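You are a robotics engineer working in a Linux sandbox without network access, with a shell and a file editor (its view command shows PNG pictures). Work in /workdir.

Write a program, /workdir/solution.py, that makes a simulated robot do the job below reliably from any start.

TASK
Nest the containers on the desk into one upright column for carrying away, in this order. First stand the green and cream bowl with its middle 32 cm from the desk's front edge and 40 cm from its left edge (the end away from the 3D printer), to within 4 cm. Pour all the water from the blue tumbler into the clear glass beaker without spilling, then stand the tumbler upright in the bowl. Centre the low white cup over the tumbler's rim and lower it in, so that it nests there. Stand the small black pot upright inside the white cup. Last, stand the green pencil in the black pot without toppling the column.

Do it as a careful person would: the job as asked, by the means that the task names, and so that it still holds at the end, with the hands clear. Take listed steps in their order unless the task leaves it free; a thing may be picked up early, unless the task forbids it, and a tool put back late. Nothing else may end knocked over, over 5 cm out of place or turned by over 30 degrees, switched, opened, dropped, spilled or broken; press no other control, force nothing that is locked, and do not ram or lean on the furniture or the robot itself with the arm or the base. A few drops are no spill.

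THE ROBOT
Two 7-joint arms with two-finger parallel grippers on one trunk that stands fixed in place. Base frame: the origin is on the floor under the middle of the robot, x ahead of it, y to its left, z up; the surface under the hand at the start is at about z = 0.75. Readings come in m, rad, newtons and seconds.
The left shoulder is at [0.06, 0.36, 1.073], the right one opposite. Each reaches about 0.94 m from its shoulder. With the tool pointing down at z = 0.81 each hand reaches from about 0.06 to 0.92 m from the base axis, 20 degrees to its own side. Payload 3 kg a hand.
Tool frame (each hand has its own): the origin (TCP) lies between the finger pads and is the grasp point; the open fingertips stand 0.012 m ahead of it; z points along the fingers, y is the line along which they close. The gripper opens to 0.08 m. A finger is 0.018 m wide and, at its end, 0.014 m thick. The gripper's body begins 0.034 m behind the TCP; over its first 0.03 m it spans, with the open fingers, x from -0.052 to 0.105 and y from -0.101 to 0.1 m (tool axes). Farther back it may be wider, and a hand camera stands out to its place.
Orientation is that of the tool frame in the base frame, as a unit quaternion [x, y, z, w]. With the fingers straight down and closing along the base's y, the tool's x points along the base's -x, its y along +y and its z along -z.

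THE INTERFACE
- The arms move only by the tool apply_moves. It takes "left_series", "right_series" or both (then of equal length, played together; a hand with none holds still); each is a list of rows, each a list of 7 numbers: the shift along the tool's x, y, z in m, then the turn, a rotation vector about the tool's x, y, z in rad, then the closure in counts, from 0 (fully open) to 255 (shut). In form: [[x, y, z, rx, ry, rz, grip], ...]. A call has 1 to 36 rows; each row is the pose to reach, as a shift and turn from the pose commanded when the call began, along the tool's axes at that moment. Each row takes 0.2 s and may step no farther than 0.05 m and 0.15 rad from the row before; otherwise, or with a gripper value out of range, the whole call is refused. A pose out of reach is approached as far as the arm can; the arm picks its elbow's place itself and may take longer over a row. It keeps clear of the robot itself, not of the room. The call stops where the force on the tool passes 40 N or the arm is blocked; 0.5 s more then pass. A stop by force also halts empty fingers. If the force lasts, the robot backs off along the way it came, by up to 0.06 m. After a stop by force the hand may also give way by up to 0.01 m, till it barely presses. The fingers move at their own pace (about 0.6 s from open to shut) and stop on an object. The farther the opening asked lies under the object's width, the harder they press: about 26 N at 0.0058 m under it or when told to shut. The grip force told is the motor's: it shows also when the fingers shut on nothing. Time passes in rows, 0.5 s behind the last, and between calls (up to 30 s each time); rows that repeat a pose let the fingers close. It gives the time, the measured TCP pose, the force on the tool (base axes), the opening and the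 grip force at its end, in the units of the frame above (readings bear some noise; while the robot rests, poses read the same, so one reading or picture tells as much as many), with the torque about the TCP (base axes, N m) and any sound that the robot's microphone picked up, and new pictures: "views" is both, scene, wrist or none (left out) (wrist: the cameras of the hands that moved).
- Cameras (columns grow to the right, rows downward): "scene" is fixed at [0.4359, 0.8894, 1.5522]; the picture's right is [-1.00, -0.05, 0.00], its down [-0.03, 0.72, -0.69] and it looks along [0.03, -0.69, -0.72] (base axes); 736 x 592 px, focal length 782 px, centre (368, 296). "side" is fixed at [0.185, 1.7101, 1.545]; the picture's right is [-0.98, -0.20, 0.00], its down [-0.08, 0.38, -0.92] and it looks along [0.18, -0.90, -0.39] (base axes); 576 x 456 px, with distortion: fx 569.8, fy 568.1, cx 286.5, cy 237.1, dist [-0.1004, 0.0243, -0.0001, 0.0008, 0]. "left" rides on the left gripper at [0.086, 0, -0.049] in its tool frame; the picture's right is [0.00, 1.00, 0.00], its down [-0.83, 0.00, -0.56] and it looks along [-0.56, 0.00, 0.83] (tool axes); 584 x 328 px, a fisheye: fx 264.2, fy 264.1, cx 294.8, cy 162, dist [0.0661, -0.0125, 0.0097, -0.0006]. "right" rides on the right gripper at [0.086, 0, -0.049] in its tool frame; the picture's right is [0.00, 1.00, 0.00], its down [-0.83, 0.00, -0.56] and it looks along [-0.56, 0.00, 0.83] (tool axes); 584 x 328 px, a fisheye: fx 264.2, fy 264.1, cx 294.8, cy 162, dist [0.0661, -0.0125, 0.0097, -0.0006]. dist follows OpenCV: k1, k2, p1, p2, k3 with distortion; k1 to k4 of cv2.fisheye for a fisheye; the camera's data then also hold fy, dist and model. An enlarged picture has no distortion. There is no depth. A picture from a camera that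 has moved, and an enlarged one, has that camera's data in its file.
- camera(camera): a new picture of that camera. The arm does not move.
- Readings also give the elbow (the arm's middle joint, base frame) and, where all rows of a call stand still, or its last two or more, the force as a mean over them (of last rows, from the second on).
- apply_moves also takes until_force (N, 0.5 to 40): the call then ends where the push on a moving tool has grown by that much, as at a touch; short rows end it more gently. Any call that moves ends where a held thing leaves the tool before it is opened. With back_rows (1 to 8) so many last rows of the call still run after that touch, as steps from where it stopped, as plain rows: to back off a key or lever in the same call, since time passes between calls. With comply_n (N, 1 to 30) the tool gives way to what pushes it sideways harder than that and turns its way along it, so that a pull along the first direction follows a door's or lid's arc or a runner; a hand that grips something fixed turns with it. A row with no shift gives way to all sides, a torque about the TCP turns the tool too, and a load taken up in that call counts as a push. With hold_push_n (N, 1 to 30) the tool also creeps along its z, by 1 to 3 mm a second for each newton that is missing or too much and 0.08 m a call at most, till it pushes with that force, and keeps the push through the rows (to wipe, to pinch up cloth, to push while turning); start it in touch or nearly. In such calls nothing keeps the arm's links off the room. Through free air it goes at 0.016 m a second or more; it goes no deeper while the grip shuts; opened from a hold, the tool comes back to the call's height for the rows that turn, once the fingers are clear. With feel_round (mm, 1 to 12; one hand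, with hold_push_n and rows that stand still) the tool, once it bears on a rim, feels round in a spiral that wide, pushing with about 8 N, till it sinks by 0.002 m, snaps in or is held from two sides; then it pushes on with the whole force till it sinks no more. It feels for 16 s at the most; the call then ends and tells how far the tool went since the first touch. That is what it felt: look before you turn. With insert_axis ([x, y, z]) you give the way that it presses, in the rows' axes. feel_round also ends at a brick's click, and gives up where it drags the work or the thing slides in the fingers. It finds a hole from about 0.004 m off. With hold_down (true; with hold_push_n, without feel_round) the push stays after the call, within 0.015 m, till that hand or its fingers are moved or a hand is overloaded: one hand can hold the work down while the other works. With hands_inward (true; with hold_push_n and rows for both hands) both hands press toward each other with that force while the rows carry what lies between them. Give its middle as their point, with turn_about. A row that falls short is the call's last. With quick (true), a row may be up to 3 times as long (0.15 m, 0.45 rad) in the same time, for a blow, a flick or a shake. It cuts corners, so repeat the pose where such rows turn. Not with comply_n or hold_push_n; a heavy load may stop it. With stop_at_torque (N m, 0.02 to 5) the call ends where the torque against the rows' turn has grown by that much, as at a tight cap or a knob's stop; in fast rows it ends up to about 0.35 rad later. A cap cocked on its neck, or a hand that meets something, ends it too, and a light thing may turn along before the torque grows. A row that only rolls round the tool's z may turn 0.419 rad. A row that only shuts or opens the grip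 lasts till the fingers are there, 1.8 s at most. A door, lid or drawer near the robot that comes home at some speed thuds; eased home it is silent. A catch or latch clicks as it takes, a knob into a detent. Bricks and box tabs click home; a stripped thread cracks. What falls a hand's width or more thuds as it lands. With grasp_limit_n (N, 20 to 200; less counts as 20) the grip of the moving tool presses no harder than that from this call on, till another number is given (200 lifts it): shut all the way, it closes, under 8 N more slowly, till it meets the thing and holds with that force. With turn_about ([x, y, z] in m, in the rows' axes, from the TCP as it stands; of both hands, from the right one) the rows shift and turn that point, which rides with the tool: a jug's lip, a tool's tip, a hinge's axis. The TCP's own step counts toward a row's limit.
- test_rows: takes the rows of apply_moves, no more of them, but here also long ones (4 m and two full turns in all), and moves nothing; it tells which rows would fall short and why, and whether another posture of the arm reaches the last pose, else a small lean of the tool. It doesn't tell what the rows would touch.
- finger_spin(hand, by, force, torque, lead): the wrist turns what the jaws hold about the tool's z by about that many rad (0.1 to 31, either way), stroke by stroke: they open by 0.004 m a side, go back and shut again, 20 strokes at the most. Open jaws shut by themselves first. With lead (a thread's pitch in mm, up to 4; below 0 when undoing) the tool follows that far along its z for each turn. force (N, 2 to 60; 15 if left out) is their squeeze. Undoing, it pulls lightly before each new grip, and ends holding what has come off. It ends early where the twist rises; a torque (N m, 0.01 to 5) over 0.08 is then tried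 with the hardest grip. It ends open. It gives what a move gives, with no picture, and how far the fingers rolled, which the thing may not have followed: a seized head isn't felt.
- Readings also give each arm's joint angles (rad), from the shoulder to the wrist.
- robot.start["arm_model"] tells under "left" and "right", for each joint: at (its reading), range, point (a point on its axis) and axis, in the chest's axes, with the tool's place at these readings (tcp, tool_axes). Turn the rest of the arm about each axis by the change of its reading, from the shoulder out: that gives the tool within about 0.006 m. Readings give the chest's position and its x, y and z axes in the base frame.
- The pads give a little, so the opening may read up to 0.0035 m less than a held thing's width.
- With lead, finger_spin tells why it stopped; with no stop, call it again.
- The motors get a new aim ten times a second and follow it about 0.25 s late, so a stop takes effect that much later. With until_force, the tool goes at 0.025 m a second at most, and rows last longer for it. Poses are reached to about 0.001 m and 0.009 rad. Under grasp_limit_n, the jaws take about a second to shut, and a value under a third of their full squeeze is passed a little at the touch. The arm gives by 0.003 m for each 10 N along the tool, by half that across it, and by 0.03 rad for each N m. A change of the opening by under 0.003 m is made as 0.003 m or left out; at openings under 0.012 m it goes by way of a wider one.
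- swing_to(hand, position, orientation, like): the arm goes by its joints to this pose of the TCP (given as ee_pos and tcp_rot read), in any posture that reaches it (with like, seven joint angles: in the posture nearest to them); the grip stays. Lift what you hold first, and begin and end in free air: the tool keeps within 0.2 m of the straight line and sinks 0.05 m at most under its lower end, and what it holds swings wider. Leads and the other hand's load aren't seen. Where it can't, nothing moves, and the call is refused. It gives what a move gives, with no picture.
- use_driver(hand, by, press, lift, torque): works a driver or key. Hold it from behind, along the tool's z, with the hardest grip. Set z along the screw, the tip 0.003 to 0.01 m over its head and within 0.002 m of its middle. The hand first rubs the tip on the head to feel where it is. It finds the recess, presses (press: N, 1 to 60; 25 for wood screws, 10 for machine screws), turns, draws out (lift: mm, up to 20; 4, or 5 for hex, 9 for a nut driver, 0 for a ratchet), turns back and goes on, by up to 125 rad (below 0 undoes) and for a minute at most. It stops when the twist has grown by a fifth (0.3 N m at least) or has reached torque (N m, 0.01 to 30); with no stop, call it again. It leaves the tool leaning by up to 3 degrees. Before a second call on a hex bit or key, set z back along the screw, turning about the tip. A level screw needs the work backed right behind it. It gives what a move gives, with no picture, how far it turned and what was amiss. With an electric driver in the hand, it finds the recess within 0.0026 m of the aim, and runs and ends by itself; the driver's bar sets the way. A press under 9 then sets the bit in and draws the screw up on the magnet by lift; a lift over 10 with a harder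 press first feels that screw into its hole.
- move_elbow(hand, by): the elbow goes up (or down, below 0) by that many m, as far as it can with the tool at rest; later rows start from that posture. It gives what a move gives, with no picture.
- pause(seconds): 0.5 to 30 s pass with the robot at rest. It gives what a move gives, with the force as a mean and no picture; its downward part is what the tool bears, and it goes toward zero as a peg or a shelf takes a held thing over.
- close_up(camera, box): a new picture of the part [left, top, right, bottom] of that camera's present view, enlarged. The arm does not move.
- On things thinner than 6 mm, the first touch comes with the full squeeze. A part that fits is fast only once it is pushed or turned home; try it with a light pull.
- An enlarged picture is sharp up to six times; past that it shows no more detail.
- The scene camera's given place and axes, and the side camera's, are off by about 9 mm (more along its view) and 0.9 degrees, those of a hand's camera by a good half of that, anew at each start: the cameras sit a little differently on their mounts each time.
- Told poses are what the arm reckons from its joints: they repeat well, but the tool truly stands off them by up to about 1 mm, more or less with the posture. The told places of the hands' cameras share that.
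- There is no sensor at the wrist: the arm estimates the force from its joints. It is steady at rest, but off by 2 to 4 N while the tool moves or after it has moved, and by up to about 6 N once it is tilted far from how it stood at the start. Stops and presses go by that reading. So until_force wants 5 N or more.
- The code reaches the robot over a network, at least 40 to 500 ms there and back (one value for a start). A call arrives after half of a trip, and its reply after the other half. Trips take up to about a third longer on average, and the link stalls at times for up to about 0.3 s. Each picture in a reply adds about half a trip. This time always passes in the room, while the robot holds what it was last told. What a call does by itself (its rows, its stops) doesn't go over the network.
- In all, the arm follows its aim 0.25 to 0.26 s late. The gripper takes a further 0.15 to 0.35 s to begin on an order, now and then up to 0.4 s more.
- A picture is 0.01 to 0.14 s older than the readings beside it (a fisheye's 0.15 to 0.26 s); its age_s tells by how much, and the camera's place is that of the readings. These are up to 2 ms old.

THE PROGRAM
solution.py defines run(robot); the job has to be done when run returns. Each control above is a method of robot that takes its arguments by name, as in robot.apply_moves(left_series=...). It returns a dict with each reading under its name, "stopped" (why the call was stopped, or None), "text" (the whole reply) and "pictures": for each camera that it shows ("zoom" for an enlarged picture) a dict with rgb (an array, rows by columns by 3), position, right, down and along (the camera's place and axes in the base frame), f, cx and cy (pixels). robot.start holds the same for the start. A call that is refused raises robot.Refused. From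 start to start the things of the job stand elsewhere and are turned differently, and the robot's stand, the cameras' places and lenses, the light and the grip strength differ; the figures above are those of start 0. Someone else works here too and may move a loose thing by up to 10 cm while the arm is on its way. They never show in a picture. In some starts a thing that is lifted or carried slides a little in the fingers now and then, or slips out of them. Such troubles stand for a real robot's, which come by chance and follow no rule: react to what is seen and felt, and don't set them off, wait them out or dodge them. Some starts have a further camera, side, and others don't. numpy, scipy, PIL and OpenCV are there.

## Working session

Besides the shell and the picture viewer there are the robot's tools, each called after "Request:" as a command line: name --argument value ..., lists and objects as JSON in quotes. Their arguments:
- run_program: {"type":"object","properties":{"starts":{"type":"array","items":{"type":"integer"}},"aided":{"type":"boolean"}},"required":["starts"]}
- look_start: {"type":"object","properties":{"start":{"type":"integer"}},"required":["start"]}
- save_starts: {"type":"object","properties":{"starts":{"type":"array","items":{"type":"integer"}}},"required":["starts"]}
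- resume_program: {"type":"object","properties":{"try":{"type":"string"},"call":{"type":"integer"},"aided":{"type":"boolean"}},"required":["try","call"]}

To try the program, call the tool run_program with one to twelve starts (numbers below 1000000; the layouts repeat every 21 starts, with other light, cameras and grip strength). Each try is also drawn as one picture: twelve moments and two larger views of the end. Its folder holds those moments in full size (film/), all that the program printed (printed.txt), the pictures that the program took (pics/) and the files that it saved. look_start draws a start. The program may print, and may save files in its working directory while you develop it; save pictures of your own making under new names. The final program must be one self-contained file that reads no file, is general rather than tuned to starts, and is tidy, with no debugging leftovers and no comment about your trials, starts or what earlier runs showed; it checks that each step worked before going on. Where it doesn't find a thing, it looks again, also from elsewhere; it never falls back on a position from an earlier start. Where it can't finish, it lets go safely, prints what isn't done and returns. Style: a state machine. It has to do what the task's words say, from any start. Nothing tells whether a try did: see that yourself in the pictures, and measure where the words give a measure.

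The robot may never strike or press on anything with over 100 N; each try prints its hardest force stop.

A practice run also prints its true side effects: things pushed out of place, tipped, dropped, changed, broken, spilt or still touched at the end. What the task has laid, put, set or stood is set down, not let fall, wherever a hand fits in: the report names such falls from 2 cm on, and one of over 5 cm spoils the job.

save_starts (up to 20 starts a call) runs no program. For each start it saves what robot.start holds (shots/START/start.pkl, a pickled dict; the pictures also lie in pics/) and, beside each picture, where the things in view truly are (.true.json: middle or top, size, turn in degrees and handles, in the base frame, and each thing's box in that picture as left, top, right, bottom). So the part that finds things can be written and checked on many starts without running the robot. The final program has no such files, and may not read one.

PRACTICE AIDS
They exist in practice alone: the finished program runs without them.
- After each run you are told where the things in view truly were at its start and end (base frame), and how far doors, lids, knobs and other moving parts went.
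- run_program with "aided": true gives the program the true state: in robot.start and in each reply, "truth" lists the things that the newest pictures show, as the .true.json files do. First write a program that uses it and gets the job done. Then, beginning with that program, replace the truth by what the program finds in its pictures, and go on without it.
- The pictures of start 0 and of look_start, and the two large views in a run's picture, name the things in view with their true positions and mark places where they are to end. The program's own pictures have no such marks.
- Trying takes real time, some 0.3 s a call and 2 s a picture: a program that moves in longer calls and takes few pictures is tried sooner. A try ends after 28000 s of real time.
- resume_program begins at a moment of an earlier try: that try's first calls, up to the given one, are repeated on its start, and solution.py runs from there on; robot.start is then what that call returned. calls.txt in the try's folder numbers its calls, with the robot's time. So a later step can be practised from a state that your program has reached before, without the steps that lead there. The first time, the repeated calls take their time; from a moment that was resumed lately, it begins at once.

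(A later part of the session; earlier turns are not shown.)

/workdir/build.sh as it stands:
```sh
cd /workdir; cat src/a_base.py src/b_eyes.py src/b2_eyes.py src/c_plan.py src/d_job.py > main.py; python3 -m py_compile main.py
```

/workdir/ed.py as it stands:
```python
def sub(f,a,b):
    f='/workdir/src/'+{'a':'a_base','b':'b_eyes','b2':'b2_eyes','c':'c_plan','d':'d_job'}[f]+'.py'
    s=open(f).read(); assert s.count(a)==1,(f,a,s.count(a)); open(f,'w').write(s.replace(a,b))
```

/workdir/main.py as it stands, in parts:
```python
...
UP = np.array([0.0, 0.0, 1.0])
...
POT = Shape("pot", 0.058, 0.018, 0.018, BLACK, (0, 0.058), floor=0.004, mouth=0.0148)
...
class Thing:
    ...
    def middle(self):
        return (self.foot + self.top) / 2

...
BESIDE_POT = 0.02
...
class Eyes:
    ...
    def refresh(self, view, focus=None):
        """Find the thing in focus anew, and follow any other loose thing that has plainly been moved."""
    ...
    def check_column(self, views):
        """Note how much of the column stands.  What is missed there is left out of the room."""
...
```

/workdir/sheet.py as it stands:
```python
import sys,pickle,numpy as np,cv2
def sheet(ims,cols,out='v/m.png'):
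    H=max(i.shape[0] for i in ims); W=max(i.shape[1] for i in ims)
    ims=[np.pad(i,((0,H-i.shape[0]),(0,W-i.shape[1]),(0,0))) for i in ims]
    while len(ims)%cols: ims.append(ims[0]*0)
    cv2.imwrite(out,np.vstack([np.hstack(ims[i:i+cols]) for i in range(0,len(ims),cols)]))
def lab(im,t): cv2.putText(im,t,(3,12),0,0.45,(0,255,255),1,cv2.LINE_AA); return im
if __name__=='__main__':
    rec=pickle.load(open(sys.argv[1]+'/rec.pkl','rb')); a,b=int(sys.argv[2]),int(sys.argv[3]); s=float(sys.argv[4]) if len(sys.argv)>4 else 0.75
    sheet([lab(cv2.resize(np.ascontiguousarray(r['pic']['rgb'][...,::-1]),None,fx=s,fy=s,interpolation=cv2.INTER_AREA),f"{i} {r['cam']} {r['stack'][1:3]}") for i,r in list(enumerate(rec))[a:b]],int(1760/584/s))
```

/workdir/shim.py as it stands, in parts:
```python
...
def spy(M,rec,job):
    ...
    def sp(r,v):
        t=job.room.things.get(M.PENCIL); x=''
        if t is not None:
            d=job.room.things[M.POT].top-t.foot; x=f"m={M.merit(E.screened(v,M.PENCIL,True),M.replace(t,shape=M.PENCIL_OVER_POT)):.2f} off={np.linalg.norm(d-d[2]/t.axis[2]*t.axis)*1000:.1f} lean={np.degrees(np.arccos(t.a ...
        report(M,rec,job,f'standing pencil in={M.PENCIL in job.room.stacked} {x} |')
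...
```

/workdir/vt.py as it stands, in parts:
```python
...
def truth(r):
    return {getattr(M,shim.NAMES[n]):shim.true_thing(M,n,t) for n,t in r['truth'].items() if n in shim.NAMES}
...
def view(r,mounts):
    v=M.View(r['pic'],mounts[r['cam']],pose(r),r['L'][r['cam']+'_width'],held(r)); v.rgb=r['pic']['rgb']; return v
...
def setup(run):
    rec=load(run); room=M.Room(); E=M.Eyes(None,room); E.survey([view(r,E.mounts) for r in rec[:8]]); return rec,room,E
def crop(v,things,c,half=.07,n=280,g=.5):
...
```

Request:
run_program --starts '[404,310,311,402,409,413]' --aided true

```text
start 404: the program ran to its end; ended at 371 s after 183 calls; force stops 0; side effects: none; picture: runs/028_start404/film.png
truly, at the start (base frame, m): bowl middle [0.662, -0.063, 0.783], turned 81.0 degrees; black desk top top [0.6, 0.07, 0.75], turned -90.0 degrees; water tumbler middle [0.577, 0.214, 0.798], turned 13.0 degrees; lab beaker middle [0.784, 0.106, 0.797], turned -78.0 degrees; bowl top [0.662, -0.063, 0.754], turned 81.0 degrees; desiccant cup middle [0.508, 0.003, 0.773], turned -22.0 degrees; printed pot middle [0.494, 0.136, 0.779], turned 177.0 degrees; silica cup top [0.508, 0.003, 0.754], turned -22.0 degrees; pencil middle [0.527, -0.174, 0.754], turned -108.0 degrees; tool stand top [0.494, 0.136, 0.754], turned 177.0 degrees; print head lead middle [0.566, -0.359, 1.046]; rubber foot middle [0.86, -0.143, 1.242], turned -90.0 degrees; spray button middle [0.528, -0.24, 0.858], slid to -0.0 (shut 0.0, open 0.004); nut bag middle [0.897, -0.124, 1.252], turned -90.0 degrees; gantry end stop middle [0.613, -0.324, 0.886], slid to -0.0 (shut 0.0, open 0.002); gantry lead middle [0.711, -0.319, 0.896]
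truly, at the end (base frame, m): bowl middle [0.634, 0.047, 0.783], turned 109.0 degrees; black desk top top [0.6, 0.07, 0.75], turned -90.0 degrees; water tumbler middle [0.634, 0.047, 0.802], turned -18.0 degrees; lab beaker middle [0.784, 0.106, 0.797], turned -78.0 degrees; bowl top [0.634, 0.047, 0.754], turned 109.0 degrees; desiccant cup middle [0.634, 0.047, 0.825], turned -18.0 degrees; printed pot middle [0.638, 0.049, 0.836], turned -179.0 degrees; silica cup top [0.634, 0.048, 0.807], turned -18.0 degrees; pencil middle [0.645, 0.037, 0.868], turned 121.0 degrees; tool stand top [0.638, 0.049, 0.811], turned -179.0 degrees; filament middle [0.556, -0.524, 1.144]; taped box flap middle [0.473, 0.787, 0.878], turned to 238.0 degrees (shut 0.0, open 255.0); home key middle [0.421, -0.677, 0.803], slid to -0.0 (shut 0.0, open 0.002); print key middle [0.439, -0.677, 0.811], slid to -0.0 (shut 0.0, open 0.002); file key middle [0.421, -0.709, 0.803], slid to -0.0 (shut 0.0, open 0.002); preheat key middle [0.439, -0.709, 0.811], slid to -0.0 (shut 0.0, open 0.002)
truly, parts that move: spray button slides from 0 (shut) to 4 (open) mm: -0 at the start, -0 to -0 on the way, -0 at the end; gantry end stop slides from 0 (shut) to 2 (open) mm: -0 at the start, -0 to -0 on the way, -0 at the end; home key slides from 0 (shut) to 2 (open) mm: -0 at the start, -0 to -0 on the way, -0 at the end; print key slides from 0 (shut) to 2 (open) mm: -0 at the start, -0 to -0 on the way, -0 at the end; file key slides from 0 (shut) to 2 (open) mm: -0 at the start, -0 to -0 on the way, -0 at the end; taped box flap turns from 0 (shut) to 255 (open) degrees: 238 at the start, 238 to 238 on the way, 238 at the end; preheat key slides from 0 (shut) to 2 (open) mm: -0 at the start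, -0 to -0 on the way, -0 at the end; head end stop slides from 0 (shut) to 2 (open) mm: -0 at the start, -0 to -0 on the way, -0 at the end
stacked 5

start 310: the program ran to its end; ended at 316 s after 145 calls; force stops 0; side effects: none; picture: runs/028_start310/film.png
truly, at the start (base frame, m): bowl middle [0.744, -0.032, 0.783], turned 114.0 degrees; black desk top top [0.65, 0.02, 0.75], turned -90.0 degrees; water tumbler middle [0.548, 0.174, 0.798], turned -22.0 degrees; lab beaker middle [0.435, 0.197, 0.797], turned 26.0 degrees; bowl top [0.744, -0.032, 0.754], turned 114.0 degrees; desiccant cup middle [0.543, -0.004, 0.773], turned 76.0 degrees; printed pot middle [0.425, -0.003, 0.779], turned -3.0 degrees; silica cup top [0.543, -0.004, 0.754], turned 76.0 degrees; pencil middle [0.577, -0.224, 0.754], turned -108.0 degrees; tool stand top [0.425, -0.003, 0.754], turned -3.0 degrees; print head lead middle [0.615, -0.409, 1.046]; spray button middle [0.578, -0.29, 0.858], slid to -0.0 (shut 0.0, open 0.004); gantry end stop middle [0.663, -0.374, 0.886], slid to -0.0 (shut 0.0, open 0.002); print head middle [0.588, -0.478, 0.925], slid to 0.0 (shut 0.0, open 0.17); filament middle [0.606, -0.574, 1.144]; printer gantry middle [0.639, -0.508, 0.941], slid to -0.0 (shut 0.0, open 0.2)
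truly, at the end (base frame, m): bowl middle [0.674, 0.007, 0.783], turned 135.0 degrees; black desk top top [0.65, 0.02, 0.75], turned -90.0 degrees; water tumbler middle [0.674, 0.006, 0.802], turned -81.0 degrees; lab beaker middle [0.435, 0.197, 0.797], turned 26.0 degrees; bowl top [0.674, 0.007, 0.754], turned 135.0 degrees; desiccant cup middle [0.674, 0.006, 0.825], turned 73.0 degrees; printed pot middle [0.674, 0.009, 0.835], turned -3.0 degrees; silica cup top [0.674, 0.006, 0.806], turned 73.0 degrees; pencil middle [0.676, -0.002, 0.869], turned 91.0 degrees; tool stand top [0.674, 0.009, 0.81], turned -3.0 degrees; filament middle [0.606, -0.574, 1.144]; taped box flap middle [0.523, 0.737, 0.878], turned to 238.0 degrees (shut 0.0, open 255.0); home key middle [0.471, -0.727, 0.803], slid to -0.0 (shut 0.0, open 0.002); print head lead middle [0.615, -0.409, 1.046]; print head middle [0.588, -0.478, 0.925], slid to 0.0 (shut 0.0, open 0.17); print key middle [0.489, -0.727, 0.811], slid to -0.0 (shut 0.0, open 0.002)
truly, parts that move: spray button slides from 0 (shut) to 4 (open) mm: -0 at the start, -0 to -0 on the way, -0 at the end; gantry end stop slides from 0 (shut) to 2 (open) mm: -0 at the start, -0 to -0 on the way, -0 at the end; print head slides from 0 (shut) to 170 (open) mm: 0 at the start, 0 to 0 on the way, 0 at the end; printer gantry slides from 0 (shut) to 200 (open) mm: -0 at the start, -0 to -0 on the way, -0 at the end; right box flap turns from 0 (shut) to 255 (open) degrees: 246 at the start, 246 to 246 on the way, 246 at the end; home key slides from 0 (shut) to 2 (open) mm: -0 at the start, -0 to -0 on the way, -0 at the end; taped box flap turns from 0 (shut) to 255 (open) degrees: 238 at the start, 238 to 238 on the way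, 238 at the end; print key slides from 0 (shut) to 2 (open) mm: -0 at the start, -0 to -0 on the way, -0 at the end
stacked 5

start 311: the program ran to its end; ended at 314 s after 147 calls; force stops 0; side effects: none; picture: runs/028_start311/film.png
truly, at the start (base frame, m): bowl middle [0.775, -0.13, 0.783], turned 161.0 degrees; black desk top top [0.65, 0.07, 0.75], turned -90.0 degrees; water tumbler middle [0.444, 0.231, 0.798], turned 165.0 degrees; lab beaker middle [0.742, 0.271, 0.797], turned 98.0 degrees; bowl top [0.775, -0.13, 0.754], turned 161.0 degrees; desiccant cup middle [0.549, 0.019, 0.773], turned -140.0 degrees; printed pot middle [0.456, 0.046, 0.779], turned -71.0 degrees; silica cup top [0.549, 0.019, 0.754], turned -140.0 degrees; pencil middle [0.577, -0.174, 0.754], turned -108.0 degrees; tool stand top [0.456, 0.046, 0.754], turned -71.0 degrees; print head lead middle [0.616, -0.359, 1.046]; spray button middle [0.578, -0.24, 0.858], slid to -0.0 (shut 0.0, open 0.004); gantry end stop middle [0.663, -0.324, 0.886], slid to -0.0 (shut 0.0, open 0.002); print head middle [0.588, -0.428, 0.925], slid to 0.0 (shut 0.0, open 0.17); filament middle [0.606, -0.524, 1.144]; printer gantry middle [0.64, -0.458, 0.941], slid to -0.0 (shut 0.0, open 0.2)
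truly, at the end (base frame, m): bowl middle [0.681, 0.056, 0.783], turned 161.0 degrees; black desk top top [0.65, 0.07, 0.75], turned -90.0 degrees; water tumbler middle [0.684, 0.056, 0.802], turned 90.0 degrees; lab beaker middle [0.742, 0.271, 0.797], turned 98.0 degrees; bowl top [0.681, 0.056, 0.754], turned 161.0 degrees; desiccant cup middle [0.684, 0.056, 0.825], turned -141.0 degrees; printed pot middle [0.684, 0.058, 0.835], turned -71.0 degrees; silica cup top [0.684, 0.056, 0.806], turned -141.0 degrees; pencil middle [0.693, 0.068, 0.868], turned -130.0 degrees; tool stand top [0.685, 0.057, 0.81], turned -71.0 degrees; filament middle [0.606, -0.524, 1.144]; home key middle [0.471, -0.677, 0.803], slid to -0.0 (shut 0.0, open 0.002); taped box flap middle [0.523, 0.787, 0.878], turned to 238.0 degrees (shut 0.0, open 255.0); print key middle [0.489, -0.677, 0.811], slid to -0.0 (shut 0.0, open 0.002); file key middle [0.471, -0.709, 0.803], slid to -0.0 (shut 0.0, open 0.002); preheat key middle [0.489, -0.709, 0.811], slid to -0.0 (shut 0.0, open 0.002)
truly, parts that move: spray button slides from 0 (shut) to 4 (open) mm: -0 at the start, -0 to -0 on the way, -0 at the end; gantry end stop slides from 0 (shut) to 2 (open) mm: -0 at the start, -0 to -0 on the way, -0 at the end; print head slides from 0 (shut) to 170 (open) mm: 0 at the start, 0 to 0 on the way, 0 at the end; printer gantry slides from 0 (shut) to 200 (open) mm: -0 at the start, -0 to -0 on the way, -0 at the end; home key slides from 0 (shut) to 2 (open) mm: -0 at the start, -0 to -0 on the way, -0 at the end; print key slides from 0 (shut) to 2 (open) mm: -0 at the start, -0 to -0 on the way, -0 at the end; file key slides from 0 (shut) to 2 (open) mm: -0 at the start, -0 to -0 on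 the way, -0 at the end; preheat key slides from 0 (shut) to 2 (open) mm: -0 at the start, -0 to -0 on the way, -0 at the end
stacked 5

start 402: the program ran to its end; ended at 512 s after 207 calls; force stops 0; side effects: none; picture: runs/028_start402/film.png
truly, at the start (base frame, m): bowl middle [0.752, 0.015, 0.783], turned 14.0 degrees; black desk top top [0.6, 0.12, 0.75], turned -90.0 degrees; water tumbler middle [0.349, 0.006, 0.798], turned -7.0 degrees; lab beaker middle [0.448, 0.095, 0.797], turned 78.0 degrees; bowl top [0.752, 0.015, 0.754], turned 14.0 degrees; desiccant cup middle [0.592, 0.094, 0.773], turned -179.0 degrees; printed pot middle [0.415, 0.27, 0.779], turned -150.0 degrees; silica cup top [0.592, 0.094, 0.754], turned -179.0 degrees; pencil middle [0.527, -0.124, 0.754], turned -108.0 degrees; tool stand top [0.415, 0.27, 0.754], turned -150.0 degrees; print head lead middle [0.566, -0.309, 1.046]; spray button middle [0.528, -0.19, 0.858], slid to -0.0 (shut 0.0, open 0.004); filament middle [0.556, -0.474, 1.144]; print head middle [0.538, -0.378, 0.925], slid to 0.0 (shut 0.0, open 0.17); gantry end stop middle [0.613, -0.274, 0.886], slid to -0.0 (shut 0.0, open 0.002); printer gantry middle [0.589, -0.408, 0.941], slid to -0.0 (shut 0.0, open 0.2)
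truly, at the end (base frame, m): bowl middle [0.62, 0.102, 0.783], turned -1.0 degrees; black desk top top [0.6, 0.12, 0.75], turned -90.0 degrees; water tumbler middle [0.62, 0.105, 0.802], turned -8.0 degrees; lab beaker middle [0.448, 0.095, 0.797], turned 78.0 degrees; bowl top [0.62, 0.102, 0.754], turned -1.0 degrees; desiccant cup middle [0.62, 0.105, 0.825], turned 172.0 degrees; printed pot middle [0.624, 0.1, 0.835], turned -129.0 degrees; silica cup top [0.62, 0.105, 0.806], turned 172.0 degrees; pencil middle [0.638, 0.098, 0.867], turned 170.0 degrees; tool stand top [0.624, 0.1, 0.81], turned -129.0 degrees; filament middle [0.556, -0.474, 1.144]; home key middle [0.421, -0.627, 0.803], slid to -0.0 (shut 0.0, open 0.002); print key middle [0.439, -0.627, 0.811], slid to -0.0 (shut 0.0, open 0.002); file key middle [0.421, -0.659, 0.803], slid to -0.0 (shut 0.0, open 0.002); preheat key middle [0.439, -0.659, 0.811], slid to -0.0 (shut 0.0, open 0.002); taped box flap middle [0.473, 0.837, 0.878], turned to 238.0 degrees (shut 0.0, open 255.0)
truly, parts that move: spray button slides from 0 (shut) to 4 (open) mm: -0 at the start, -0 to -0 on the way, -0 at the end; print head slides from 0 (shut) to 170 (open) mm: 0 at the start, 0 to 0 on the way, 0 at the end; gantry end stop slides from 0 (shut) to 2 (open) mm: -0 at the start, -0 to -0 on the way, -0 at the end; printer gantry slides from 0 (shut) to 200 (open) mm: -0 at the start, -0 to -0 on the way, -0 at the end; home key slides from 0 (shut) to 2 (open) mm: -0 at the start, -0 to -0 on the way, -0 at the end; print key slides from 0 (shut) to 2 (open) mm: -0 at the start, -0 to -0 on the way, -0 at the end; file key slides from 0 (shut) to 2 (open) mm: -0 at the start, -0 to -0 on the way, -0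 at the end; preheat key slides from 0 (shut) to 2 (open) mm: -0 at the start, -0 to -0 on the way, -0 at the end
stacked 5

start 409: the program ran to its end; ended at 327 s after 149 calls; force stops 0; side effects: none; picture: runs/028_start409/film.png
truly, at the start (base frame, m): bowl middle [0.754, -0.069, 0.783], turned -120.0 degrees; black desk top top [0.6, 0.07, 0.75], turned -90.0 degrees; water tumbler middle [0.411, 0.025, 0.798], turned -89.0 degrees; lab beaker middle [0.664, 0.364, 0.797], turned -78.0 degrees; bowl top [0.754, -0.069, 0.754], turned -120.0 degrees; desiccant cup middle [0.545, -0.04, 0.773], turned -149.0 degrees; printed pot middle [0.346, 0.133, 0.779], turned -160.0 degrees; silica cup top [0.545, -0.04, 0.754], turned -149.0 degrees; pencil middle [0.527, -0.174, 0.754], turned -108.0 degrees; tool stand top [0.346, 0.133, 0.754], turned -160.0 degrees; print head lead middle [0.566, -0.359, 1.046]; gantry end stop middle [0.613, -0.324, 0.886], slid to -0.0 (shut 0.0, open 0.002); spray button middle [0.528, -0.24, 0.858], slid to -0.0 (shut 0.0, open 0.004); gantry lead middle [0.711, -0.319, 0.896]; filament middle [0.556, -0.524, 1.144]; nut bag middle [0.897, -0.124, 1.252], turned -90.0 degrees
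truly, at the end (base frame, m): bowl middle [0.625, 0.059, 0.783], turned -124.0 degrees; black desk top top [0.6, 0.07, 0.75], turned -90.0 degrees; water tumbler middle [0.624, 0.059, 0.802], turned -104.0 degrees; lab beaker middle [0.664, 0.364, 0.797], turned -78.0 degrees; bowl top [0.625, 0.059, 0.754], turned -124.0 degrees; desiccant cup middle [0.625, 0.059, 0.825], turned -155.0 degrees; printed pot middle [0.627, 0.061, 0.835], turned -150.0 degrees; silica cup top [0.625, 0.059, 0.806], turned -155.0 degrees; pencil middle [0.61, 0.047, 0.87], turned -127.0 degrees; tool stand top [0.627, 0.061, 0.81], turned -150.0 degrees; filament middle [0.556, -0.524, 1.144]; taped box flap middle [0.473, 0.787, 0.878], turned to 238.0 degrees (shut 0.0, open 255.0); home key middle [0.421, -0.677, 0.803], slid to -0.0 (shut 0.0, open 0.002); print key middle [0.439, -0.677, 0.811], slid to -0.0 (shut 0.0, open 0.002); file key middle [0.421, -0.709, 0.803], slid to -0.0 (shut 0.0, open 0.002); preheat key middle [0.439, -0.709, 0.811], slid to -0.0 (shut 0.0, open 0.002)
truly, parts that move: gantry end stop slides from 0 (shut) to 2 (open) mm: -0 at the start, -0 to -0 on the way, -0 at the end; spray button slides from 0 (shut) to 4 (open) mm: -0 at the start, -0 to -0 on the way, -0 at the end; home key slides from 0 (shut) to 2 (open) mm: -0 at the start, -0 to -0 on the way, -0 at the end; print key slides from 0 (shut) to 2 (open) mm: -0 at the start, -0 to -0 on the way, -0 at the end; file key slides from 0 (shut) to 2 (open) mm: -0 at the start, -0 to -0 on the way, -0 at the end; taped box flap turns from 0 (shut) to 255 (open) degrees: 238 at the start, 238 to 238 on the way, 238 at the end; preheat key slides from 0 (shut) to 2 (open) mm: -0 at the start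, -0 to -0 on the way, -0 at the end; head end stop slides from 0 (shut) to 2 (open) mm: -0 at the start, -0 to -0 on the way, -0 at the end
stacked 5

start 413: the program ran to its end; ended at 382 s after 173 calls; force stops 0; side effects: none; picture: runs/028_start413/film.png
truly, at the start (base frame, m): bowl middle [0.813, -0.104, 0.783], turned -173.0 degrees; black desk top top [0.7, 0.02, 0.75], turned -90.0 degrees; water tumbler middle [0.425, -0.05, 0.798], turned 86.0 degrees; lab beaker middle [0.76, 0.334, 0.797], turned 152.0 degrees; bowl top [0.813, -0.104, 0.754], turned -173.0 degrees; desiccant cup middle [0.727, -0.29, 0.773], turned -105.0 degrees; printed pot middle [0.493, -0.292, 0.779], turned -5.0 degrees; silica cup top [0.727, -0.29, 0.754], turned -105.0 degrees; pencil middle [0.627, -0.224, 0.754], turned -108.0 degrees; tool stand top [0.493, -0.292, 0.754], turned -5.0 degrees; print head lead middle [0.666, -0.409, 1.046]; filament middle [0.656, -0.574, 1.144]; head end stop middle [0.655, -0.431, 0.942], slid to -0.0 (shut 0.0, open 0.002); tape roll middle [0.991, 0.176, 1.262], turned -90.0 degrees; print head middle [0.638, -0.478, 0.925], slid to 0.0 (shut 0.0, open 0.17); spray button middle [0.628, -0.29, 0.858], slid to -0.0 (shut 0.0, open 0.004)
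truly, at the end (base frame, m): bowl middle [0.72, 0.004, 0.783], turned -172.0 degrees; black desk top top [0.7, 0.02, 0.75], turned -90.0 degrees; water tumbler middle [0.719, 0.004, 0.802], turned 41.0 degrees; lab beaker middle [0.76, 0.334, 0.797], turned 152.0 degrees; bowl top [0.72, 0.004, 0.754], turned -172.0 degrees; desiccant cup middle [0.719, 0.004, 0.833], turned -45.0 degrees; printed pot middle [0.719, 0.002, 0.843], turned -6.0 degrees; silica cup top [0.72, 0.004, 0.814], turned -45.0 degrees; pencil middle [0.7, 0.011, 0.877], turned 161.0 degrees; tool stand top [0.72, 0.002, 0.818], turned -6.0 degrees; filament middle [0.656, -0.574, 1.144]
truly, parts that move: head end stop slides from 0 (shut) to 2 (open) mm: -0 at the start, -0 to -0 on the way, -0 at the end; print head slides from 0 (shut) to 170 (open) mm: 0 at the start, 0 to 0 on the way, 0 at the end; spray button slides from 0 (shut) to 4 (open) mm: -0 at the start, -0 to -0 on the way, -0 at the end; gantry end stop slides from 0 (shut) to 2 (open) mm: -0 at the start, -0 to -0 on the way, -0 at the end; printer power switch turns from -12 (shut) to 12 (open) degrees: -12 at the start, -12 to -12 on the way, -12 at the end; right box flap turns from 0 (shut) to 255 (open) degrees: 246 at the start, 246 to 246 on the way, 246 at the end
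stacked 5
```

```bash
cd /workdir && for n in 404 310 311 402 409 413; do echo == $n; grep -E "setback|SWING|MISAIM|swung|standing pencil|column stands|Not done" runs/028_start$n/log.txt | cut -c1-150; done; ls runs/028_start409/film runs/028_start409/pics | tail -22 | tr '\n' ' '; cat > last2.py <<'E'
import sys,glob
from PIL import Image
runs=sys.argv[1:]
W=Image.new('RGB',(2*584,328*len(runs)))
for i,r in enumerate(runs):
    fs=sorted(f for f in glob.glob(f'runs/{r}/pics/*.png') if '/000_' not in f)[-2:]
    for j,f in enumerate(fs):
        im=Image.open(f).convert('RGB').crop((146,60,438,224)).resize((584,328),Image.LANCZOS); W.paste(im,(584*j,328*i))
W.save('o.png')
E
python last2.py 028_start409 028_start413 028_start404
```

```text
== 404
      MISAIM [-0.02   -0.0124  0.    ]
      swung 0.0 287.2 285.7
      eyes standing pencil in=False m=0.88 off=34.4 lean=44 true tilt=103 | bow [0,-1,-1] tum [2,0,-1] bea [1,-2,0] cup [1,0,-3] pot [-2,-2,-3] pen [-
  setback: the column is not seen whole
      swung 0.0 92.6 90.2
      eyes standing pencil in=True m=0.87 off=13.2 lean=27 true tilt=103 | bow [1,-1,-1] tum [2,0,-1] bea [1,-4,0] cup [2,0,1] pot [-2,-2,0] pen [1,0,
The column stands.
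== 310
      SWING 9.0
      swung 10.6 61.9 74.0
      eyes standing pencil in=True m=0.81 off=5.1 lean=25 true tilt=112 | bow [1,1,-1] tum [0,1,-1] bea [3,0,0] cup [0,1,1] pot [0,-2,1] pen [-1,2,1] 
The column stands.
== 311
      SWING 13.0
      swung 17.9 296.1 269.3
      eyes standing pencil in=True m=0.81 off=13.8 lean=27 true tilt=78 | bow [2,0,-1] tum [1,1,-1] bea [3,2,0] cup [1,1,1] pot [1,-1,1] pen [1,0,-2] 
The column stands.
== 402
      MISAIM [0.0108 0.0209 0.    ]
      swung 0.0 307.4 307.9
      eyes standing pencil in=False m=0.76 off=36.3 lean=47 true tilt=71 | bow [-1,-1,-1] tum [-1,-2,-1] bea [-1,1,0] cup [-1,-3,1] pot [-6,2,1] pen [
  setback: the column is not seen whole
      swung 0.0 111.8 109.1
      eyes standing pencil in=True m=0.89 off=18.6 lean=24 true tilt=78 | bow [-1,0,-1] tum [-2,-3,-1] bea [0,2,0] cup [-2,-3,1] pot [-6,2,1] pen [-1,
The column stands.
== 409
      MISAIM [-0.0169 -0.0164  0.    ]
      swung 2.7 305.5 300.4
      eyes standing pencil in=True m=0.74 off=15.6 lean=8 true tilt=89 | bow [-2,0,-1] tum [-2,0,-1] bea [0,-3,0] cup [-3,0,1] pot [-5,-2,1] pen [4,-2
The column stands.
== 413
      MISAIM [-0.0224  0.0072  0.    ]
      swung 0.8 57.6 57.8
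  setback: the right arm has no clear way
      eyes standing pencil in=True m=0.88 off=17.4 lean=3 true tilt=91 | bow [-1,-1,-1] tum [1,-1,-1] bea [-1,-1,0] cup [1,-1,-7] pot [1,1,-7] pen [4,
      eyes standing pencil in=True m=0.92 off=19.9 lean=1 true tilt=91 | bow [-1,-1,-1] tum [1,-1,-1] bea [-1,-1,0] cup [1,-1,-7] pot [1,1,-7] pen [1,
The column stands.
139_right.json 139_right.png 141_right.json 141_right.png 148_right.json 148_right.png 153_left.json 153_left.png 155_left.json 155_left.png 158_left.json 158_left.png 161_left.json 161_left.png 163_left.json 163_left.png 165_left.json 165_left.png 173_left.json 173_left.png 175_left.json 175_left.png 
```

View /workdir/o.png

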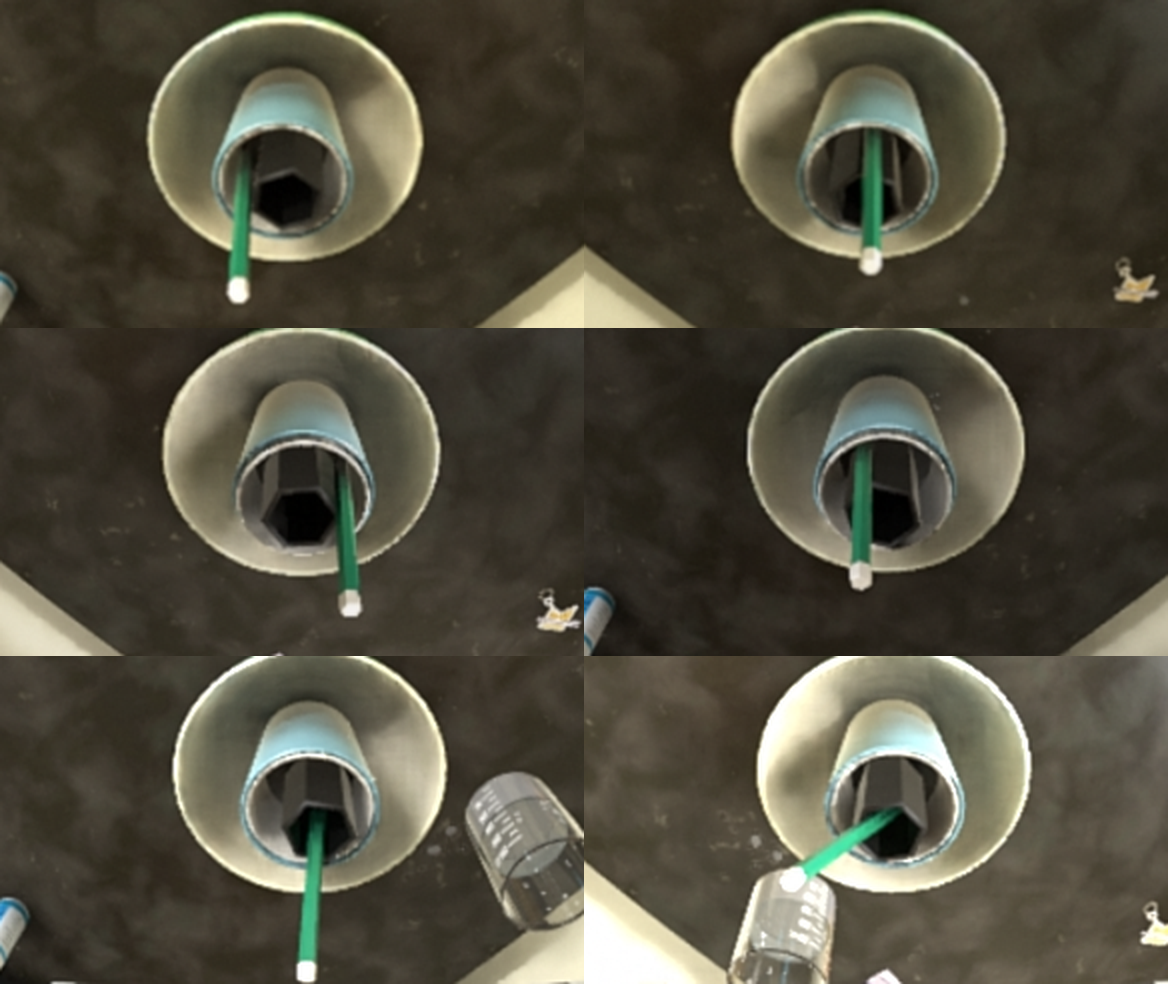

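```bash
cd /workdir && cat vt.py | head -40; grep -n -B8 -A6 "no clear way" runs/028_start413/log.txt | cut -c1-190
```

```text
"""vision test helpers"""
import pickle,glob,numpy as np,cv2,shim,main as M
from sheet import sheet,lab
from scipy.spatial.transform import Rotation as Rot
def load(run): return pickle.load(open(f'runs/{run}/rec.pkl','rb'))
RUNS=sorted(f.split('/')[1] for f in glob.glob('runs/01[12]*/rec.pkl'))
def truth(r):
    return {getattr(M,shim.NAMES[n]):shim.true_thing(M,n,t) for n,t in r['truth'].items() if n in shim.NAMES}
def pose(r):
    h=r['cam']; return M.pose_from(np.array(r['L'][h+'_ee_pos']),Rot.from_quat(r['L'][h+'_tcp_rot']).as_matrix(),0.)
def held(r):
    if r['cam'] in r['held']:
        n,f,a=r['held'][r['cam']]; return M.Thing([s for s in M.COLUMN if s.name==n][0],f,a)
def view(r,mounts):
    v=M.View(r['pic'],mounts[r['cam']],pose(r),r['L'][r['cam']+'_width'],held(r)); v.rgb=r['pic']['rgb']; return v
SH={'place_bowl':M.BOWL,'pour':M.TUMBLER}
def target(r):
    for k in SH:
        if k in r['stack']: return SH[k]
    return M.COLUMN[len(r['stacked'])] if len(r['stacked'])<5 else None
def draw(v,things,s=1.5,g=0.6,dots=True):
    im=(255*(v.rgb[...,::-1]/255)**g).astype(np.uint8); m=np.isnan(v.logs[...,0]); im[m]=im[m]//2+np.uint8([60,0,60])
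    im=cv2.resize(im,None,fx=s,fy=s,interpolation=cv2.INTER_CUBIC)
    for t in things:
        p,n,sh=M.outline(t,v.place,36)
        for u in v.project(p[sh]):
            if abs(u).max()<2000: cv2.circle(im,tuple((((u+.5)*s-.5)*16).astype(int)),16,(0,0,255),-1,cv2.LINE_AA,4)
    return im
def setup(run):
    rec=load(run); room=M.Room(); E=M.Eyes(None,room); E.survey([view(r,E.mounts) for r in rec[:8]]); return rec,room,E
def crop(v,things,c,half=.07,n=280,g=.5):
    u=v.project(c[None])[0]
    if not(0<u[0]<584 and 0<u[1]<328): return np.zeros((n,n,3),np.uint8)
    s=n/(2*half*264/np.linalg.norm(c-v.place)); A=np.float32([[s,0,n/2-s*u[0]],[0,s,n/2-s*u[1]]])
    im=(255*np.clip(v.rgb[...,::-1]/160,0,1)**g).astype(np.uint8); m=np.isnan(v.logs[...,0]); im[m]=im[m]//2+np.uint8([60,0,60])
    im=cv2.warpAffine(im,A,(n,n),flags=cv2.INTER_CUBIC)
    for t in things:
        p,_,sh=M.outline(t,v.place,40)
        for w in v.project(p[sh]): cv2.circle(im,tuple((((w-u)*s+n/2)*16).astype(int)),14,(0,0,255),-1,cv2.LINE_AA,4)
    return im
143-    #139 t=296.7 put<stack r n=12 p=[0.696, -0.0, 0.907] w=0.0065 ypr=[75.0, 55.0, -0.0] q=[2.5, -1.5, -1.8, 1.8, -1.1, 0.4, -0.6] heldErr=[1.0, 1.0, -0.0] tilt=90
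144-      !! stopped in row 12 (right hand): the force on the tool changed by as much as was asked; the commanded pose now lies on the row's line, as far along as the tool got
145-    #140 t=298.4 set_opening<release<put r n=3 p=[0.696, -0.0, 0.907] w=0.0244 ypr=[75.0, 55.0, -1.0] q=[2.5, -1.5, -1.8, 1.8, -1.1, 0.4, -0.6]
146-    #141 t=301.7 release<put<stack r n=13 p=[0.686, -0.04, 0.966] w=0.0244 ypr=[75.0, 55.0, -1.0] q=[2.3, -1.4, -1.8, 1.9, -1.0, 0.5, -0.6]
147-    #142 t=303.8 release<put<stack r n=6 p=[0.687, -0.04, 1.02] w=0.0244 ypr=[75.0, 55.0, -1.0] q=[2.3, -1.4, -1.7, 1.9, -1.0, 0.5, -0.5]
148-INSPECT
149-    #143 t=307.1 travel<inspect r n=12 p=[0.688, -0.034, 1.031] w=0.0801 ypr=[75.0, 55.0, -1.0] q=[2.9, -0.9, -2.0, 1.4, -0.8, 1.4, 0.0]
150-      eyes pic50 bowl m=0.98 iv=1.00 | bow [0,-1,-1] tum [2,-1,-1] bea [-1,0,0] cup [2,-1,-7] pot [2,1,-7] pen [21,-8,-2] spr [1,-5,0]
151:  setback: the right arm has no clear way
152-RECOVER
153-    #145 t=309.4 let_go<recover l n=0 p=[0.241, 0.62, 1.172] w=0.0546 ypr=[28.0, -0.0, -0.0] q=[-0.9, -0.8, -0.1, 2.5, -0.1, 1.4, -0.4]
154-    #146 t=311.3 let_go<recover r n=6 p=[0.687, -0.034, 1.09] w=0.0801 ypr=[50.0, -0.0, 0.0] q=[2.9, -0.9, -1.8, 1.2, -0.9, 1.6, 0.0]
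155-SURVEY
156-    #147 t=317.3 park<clear_for<survey r n=27 p=[0.24, -0.62, 1.17] w=0.0801 ypr=[50.0, -0.0, 0.0] q=[0.5, -1.5, -0.7, 2.4, -0.8, 2.0, 0.5]
157-    #148 t=320.2 rise<survey l n=11 p=[0.33, 0.36, 1.17] w=0.0546 ypr=[28.0, -0.0, -0.0] q=[-0.5, -1.0, 0.3, 2.6, 0.3, 1.5, -0.3]
```

```bash
cd /workdir && cat > t48.py <<'E'
import vt,main as M,numpy as np,glob,os,sys
from dataclasses import replace
from multiprocessing import Pool
def one(run):
    rec,room,E=vt.setup(run); out=[]
    groups=[]
    for i,r in enumerate(rec):
        if 'inspect' in r['stack']:
            if groups and groups[-1][-1]==i-1: groups[-1].append(i)
            else: groups.append([i])
    for g in groups:
        views=[vt.view(rec[i],E.mounts) for i in g]; T=vt.truth(rec[g[-1]])
        room.things={M.BOWL:T[M.BOWL],M.BEAKER:T[M.BEAKER]}; room.stacked=[M.BOWL]
        for v in views: E.refresh(v,M.BOWL)
        E.check_column(views)
        p=room.things.get(M.PENCIL)
        if p is None: out.append(f'{run} {len(g)} none {[s.name for s in room.stacked]}'); continue
        def off(pt):
            d=pt-p.foot; return np.linalg.norm(d-d[2]/p.axis[2]*p.axis)*1000
        pot=room.things[M.POT]
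        out.append(f"{run} v{len(g)} in={M.PENCIL in room.stacked} lean {np.degrees(np.arccos(p.axis[2])):.0f} off top {off(pot.top):.1f} mid {off(pot.middle):.1f} foot {off(pot.foot):.1f} | true pot: mid {off(T[M.POT].middle):.1f} | true off {np.linalg.norm((T[M.PENCIL].middle-T[M.POT].middle)[:2])*1000:.0f} z {T[M.PENCIL].middle[2]-T[M.POT].middle[2]:.3f} poterr {np.linalg.norm((pot.foot-T[M.POT].foot)[:2])*1000:.1f}")
    return '\n'.join(out)
if __name__=='__main__':
    runs=sorted(f.split('/')[1] for f in glob.glob(sys.argv[1]+'/rec.pkl'))
    with Pool(4) as p:
        for o in p.imap(one,runs):
            if o: print(o)
E
OMP_NUM_THREADS=1 python t48.py 'runs/02[678]*'
```

```text
026_start3019 v1 in=True lean 33 off top 16.5 mid 21.1 foot 36.5 | true pot: mid 23.3 | true off 13 z 0.032 poterr 2.4
027_start302 v2 in=True lean 28 off top 8.7 mid 6.9 foot 22.1 | true pot: mid 4.1 | true off 13 z 0.032 poterr 4.2
027_start305 v2 in=True lean 26 off top 6.6 mid 7.3 foot 21.1 | true pot: mid 5.3 | true off 13 z 0.033 poterr 2.9
027_start310 v2 in=True lean 21 off top 12.5 mid 8.6 foot 15.8 | true pot: mid 6.9 | true off 11 z 0.033 poterr 1.9
027_start311 v2 in=True lean 23 off top 9.6 mid 6.5 foot 17.5 | true pot: mid 4.7 | true off 12 z 0.033 poterr 2.8
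027_start312 v2 in=True lean 27 off top 9.8 mid 4.8 foot 19.5 | true pot: mid 7.2 | true off 13 z 0.033 poterr 1.9
027_start315 v2 in=True lean 27 off top 10.1 mid 4.5 foot 19.1 | true pot: mid 5.1 | true off 13 z 0.032 poterr 0.6
027_start400 v2 in=True lean 4 off top 19.4 mid 18.8 foot 18.4 | true pot: mid 20.6 | true off 22 z 0.034 poterr 2.3
027_start400 v2 in=True lean 28 off top 6.8 mid 14.6 foot 29.2 | true pot: mid 12.4 | true off 12 z 0.034 poterr 1.9
027_start402 v2 in=False lean 41 off top 33.9 mid 16.4 foot 26.6 | true pot: mid 17.1 | true off 31 z 0.021 poterr 2.0
027_start402 v2 in=True lean 23 off top 14.3 mid 2.4 foot 10.2 | true pot: mid 1.4 | true off 13 z 0.033 poterr 3.3
027_start404 v2 in=False lean 40 off top 33.8 mid 14.2 foot 21.7 | true pot: mid 22.1 | true off 32 z 0.016 poterr 4.7
027_start406 v2 in=True lean 25 off top 11.4 mid 3.5 foot 16.3 | true pot: mid 4.6 | true off 13 z 0.033 poterr 4.6
027_start411 v2 in=False lean 41 off top 30.2 mid 16.2 foot 29.6 | true pot: mid 23.0 | true off 34 z 0.018 poterr 5.7
027_start411 v2 in=True lean 27 off top 10.4 mid 13.0 foot 25.9 | true pot: mid 6.4 | true off 13 z 0.032 poterr 5.2
027_start415 v2 in=True lean 23 off top 11.9 mid 0.2 foot 12.2 | true pot: mid 1.4 | true off 12 z 0.033 poterr 0.8
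028_start310 v2 in=True lean 25 off top 4.8 mid 9.5 foot 23.0 | true pot: mid 8.1 | true off 11 z 0.034 poterr 2.2
028_start311 v2 in=True lean 27 off top 13.8 mid 1.0 foot 15.7 | true pot: mid 2.5 | true off 13 z 0.033 poterr 1.4
028_start402 v2 in=False lean 47 off top 35.2 mid 15.4 foot 34.5 | true pot: mid 19.9 | true off 29 z 0.019 poterr 7.0
028_start402 v2 in=True lean 27 off top 17.5 mid 4.0 foot 12.3 | true pot: mid 3.6 | true off 14 z 0.032 poterr 6.4
028_start404 v2 in=False lean 42 off top 33.8 mid 17.3 foot 29.0 | true pot: mid 22.2 | true off 33 z 0.018 poterr 4.4
028_start404 v2 in=True lean 27 off top 14.3 mid 6.9 foot 18.0 | true pot: mid 2.4 | true off 14 z 0.032 poterr 4.7
028_start409 v2 in=True lean 6 off top 17.9 mid 19.0 foot 20.4 | true pot: mid 22.7 | true off 22 z 0.035 poterr 4.7
028_start413 v1 in=False lean 10 off top 25.7 mid 29.7 foot 34.1 | true pot: mid 27.8 | true off 21 z 0.034 poterr 2.8
028_start413 v2 in=True lean 0 off top 18.4 mid 18.2 foot 18.1 | true pot: mid 19.3 | true off 21 z 0.034 poterr 1.4
```

```bash
cd /workdir && cat > e4.py <<'E'
from ed import sub
sub('b2','''        """Note a pencil that sticks out of the cup.  It is part of the column if it passes through the pot's mouth."""''','''        """Note a pencil that sticks out of the cup.  It is part of the column if it runs inside the pot."""''')
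sub('b2','''            to_mouth = self.room.things[POT].top - found.foot
            if np.linalg.norm(to_mouth - to_mouth[2] / found.axis[2] * found.axis) < BESIDE_POT:
''','''            to_pot = self.room.things[POT].foot + 0.75 * POT.height * UP - found.foot
            if np.linalg.norm(to_pot - to_pot[2] / found.axis[2] * found.axis) < BESIDE_POT:
''')
sub('b','BESIDE_POT = 0.02\n','BESIDE_POT = 0.0145\n')
E
python e4.py && sh build.sh && sed -i 's/off top {off(pot.top):.1f}/off34 {off(pot.foot+.75*.058*M.UP):.1f} top {off(pot.top):.1f}/' t48.py && OMP_NUM_THREADS=1 python t48.py 'runs/02[78]*' | cut -c1-52; sed -i 's/d=job.room.things\[M.POT\].top-t.foot/d=job.room.things[M.POT].foot+.75*.058*M.UP-t.foot/' shim.py
```

```text
027_start302 v2 in=True lean 28 off34 1.6 top 8.7 mi
027_start305 v2 in=True lean 26 off34 0.6 top 6.6 mi
027_start310 v2 in=True lean 21 off34 9.1 top 12.5 m
027_start311 v2 in=True lean 23 off34 5.3 top 9.6 mi
027_start312 v2 in=True lean 27 off34 2.6 top 9.8 mi
027_start315 v2 in=True lean 27 off34 2.8 top 10.1 m
027_start400 v2 in=False lean 4 off34 19.1 top 19.4 
027_start400 v2 in=True lean 28 off34 8.4 top 6.8 mi
027_start402 v2 in=False lean 41 off34 23.4 top 33.9
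027_start402 v2 in=True lean 23 off34 8.2 top 14.3 m
027_start404 v2 in=False lean 40 off34 22.8 top 33.8
027_start406 v2 in=True lean 25 off34 5.0 top 11.4 m
027_start411 v2 in=False lean 41 off34 20.7 top 30.2
027_start411 v2 in=True lean 27 off34 9.2 top 10.4 m
027_start415 v2 in=True lean 23 off34 5.9 top 11.9 m
028_start310 v2 in=True lean 25 off34 3.1 top 4.8 mi
028_start311 v2 in=True lean 27 off34 6.4 top 13.8 m
028_start402 v2 in=False lean 47 off34 22.2 top 35.2
028_start402 v2 in=True lean 27 off34 10.4 top 17.5 
028_start404 v2 in=False lean 42 off34 23.4 top 33.8
028_start404 v2 in=True lean 27 off34 8.5 top 14.3 m
028_start409 v2 in=False lean 6 off34 18.4 top 17.9 
028_start413 v1 in=False lean 10 off34 27.7 top 25.7
028_start413 v2 in=False lean 0 off34 18.3 top 18.4 
```

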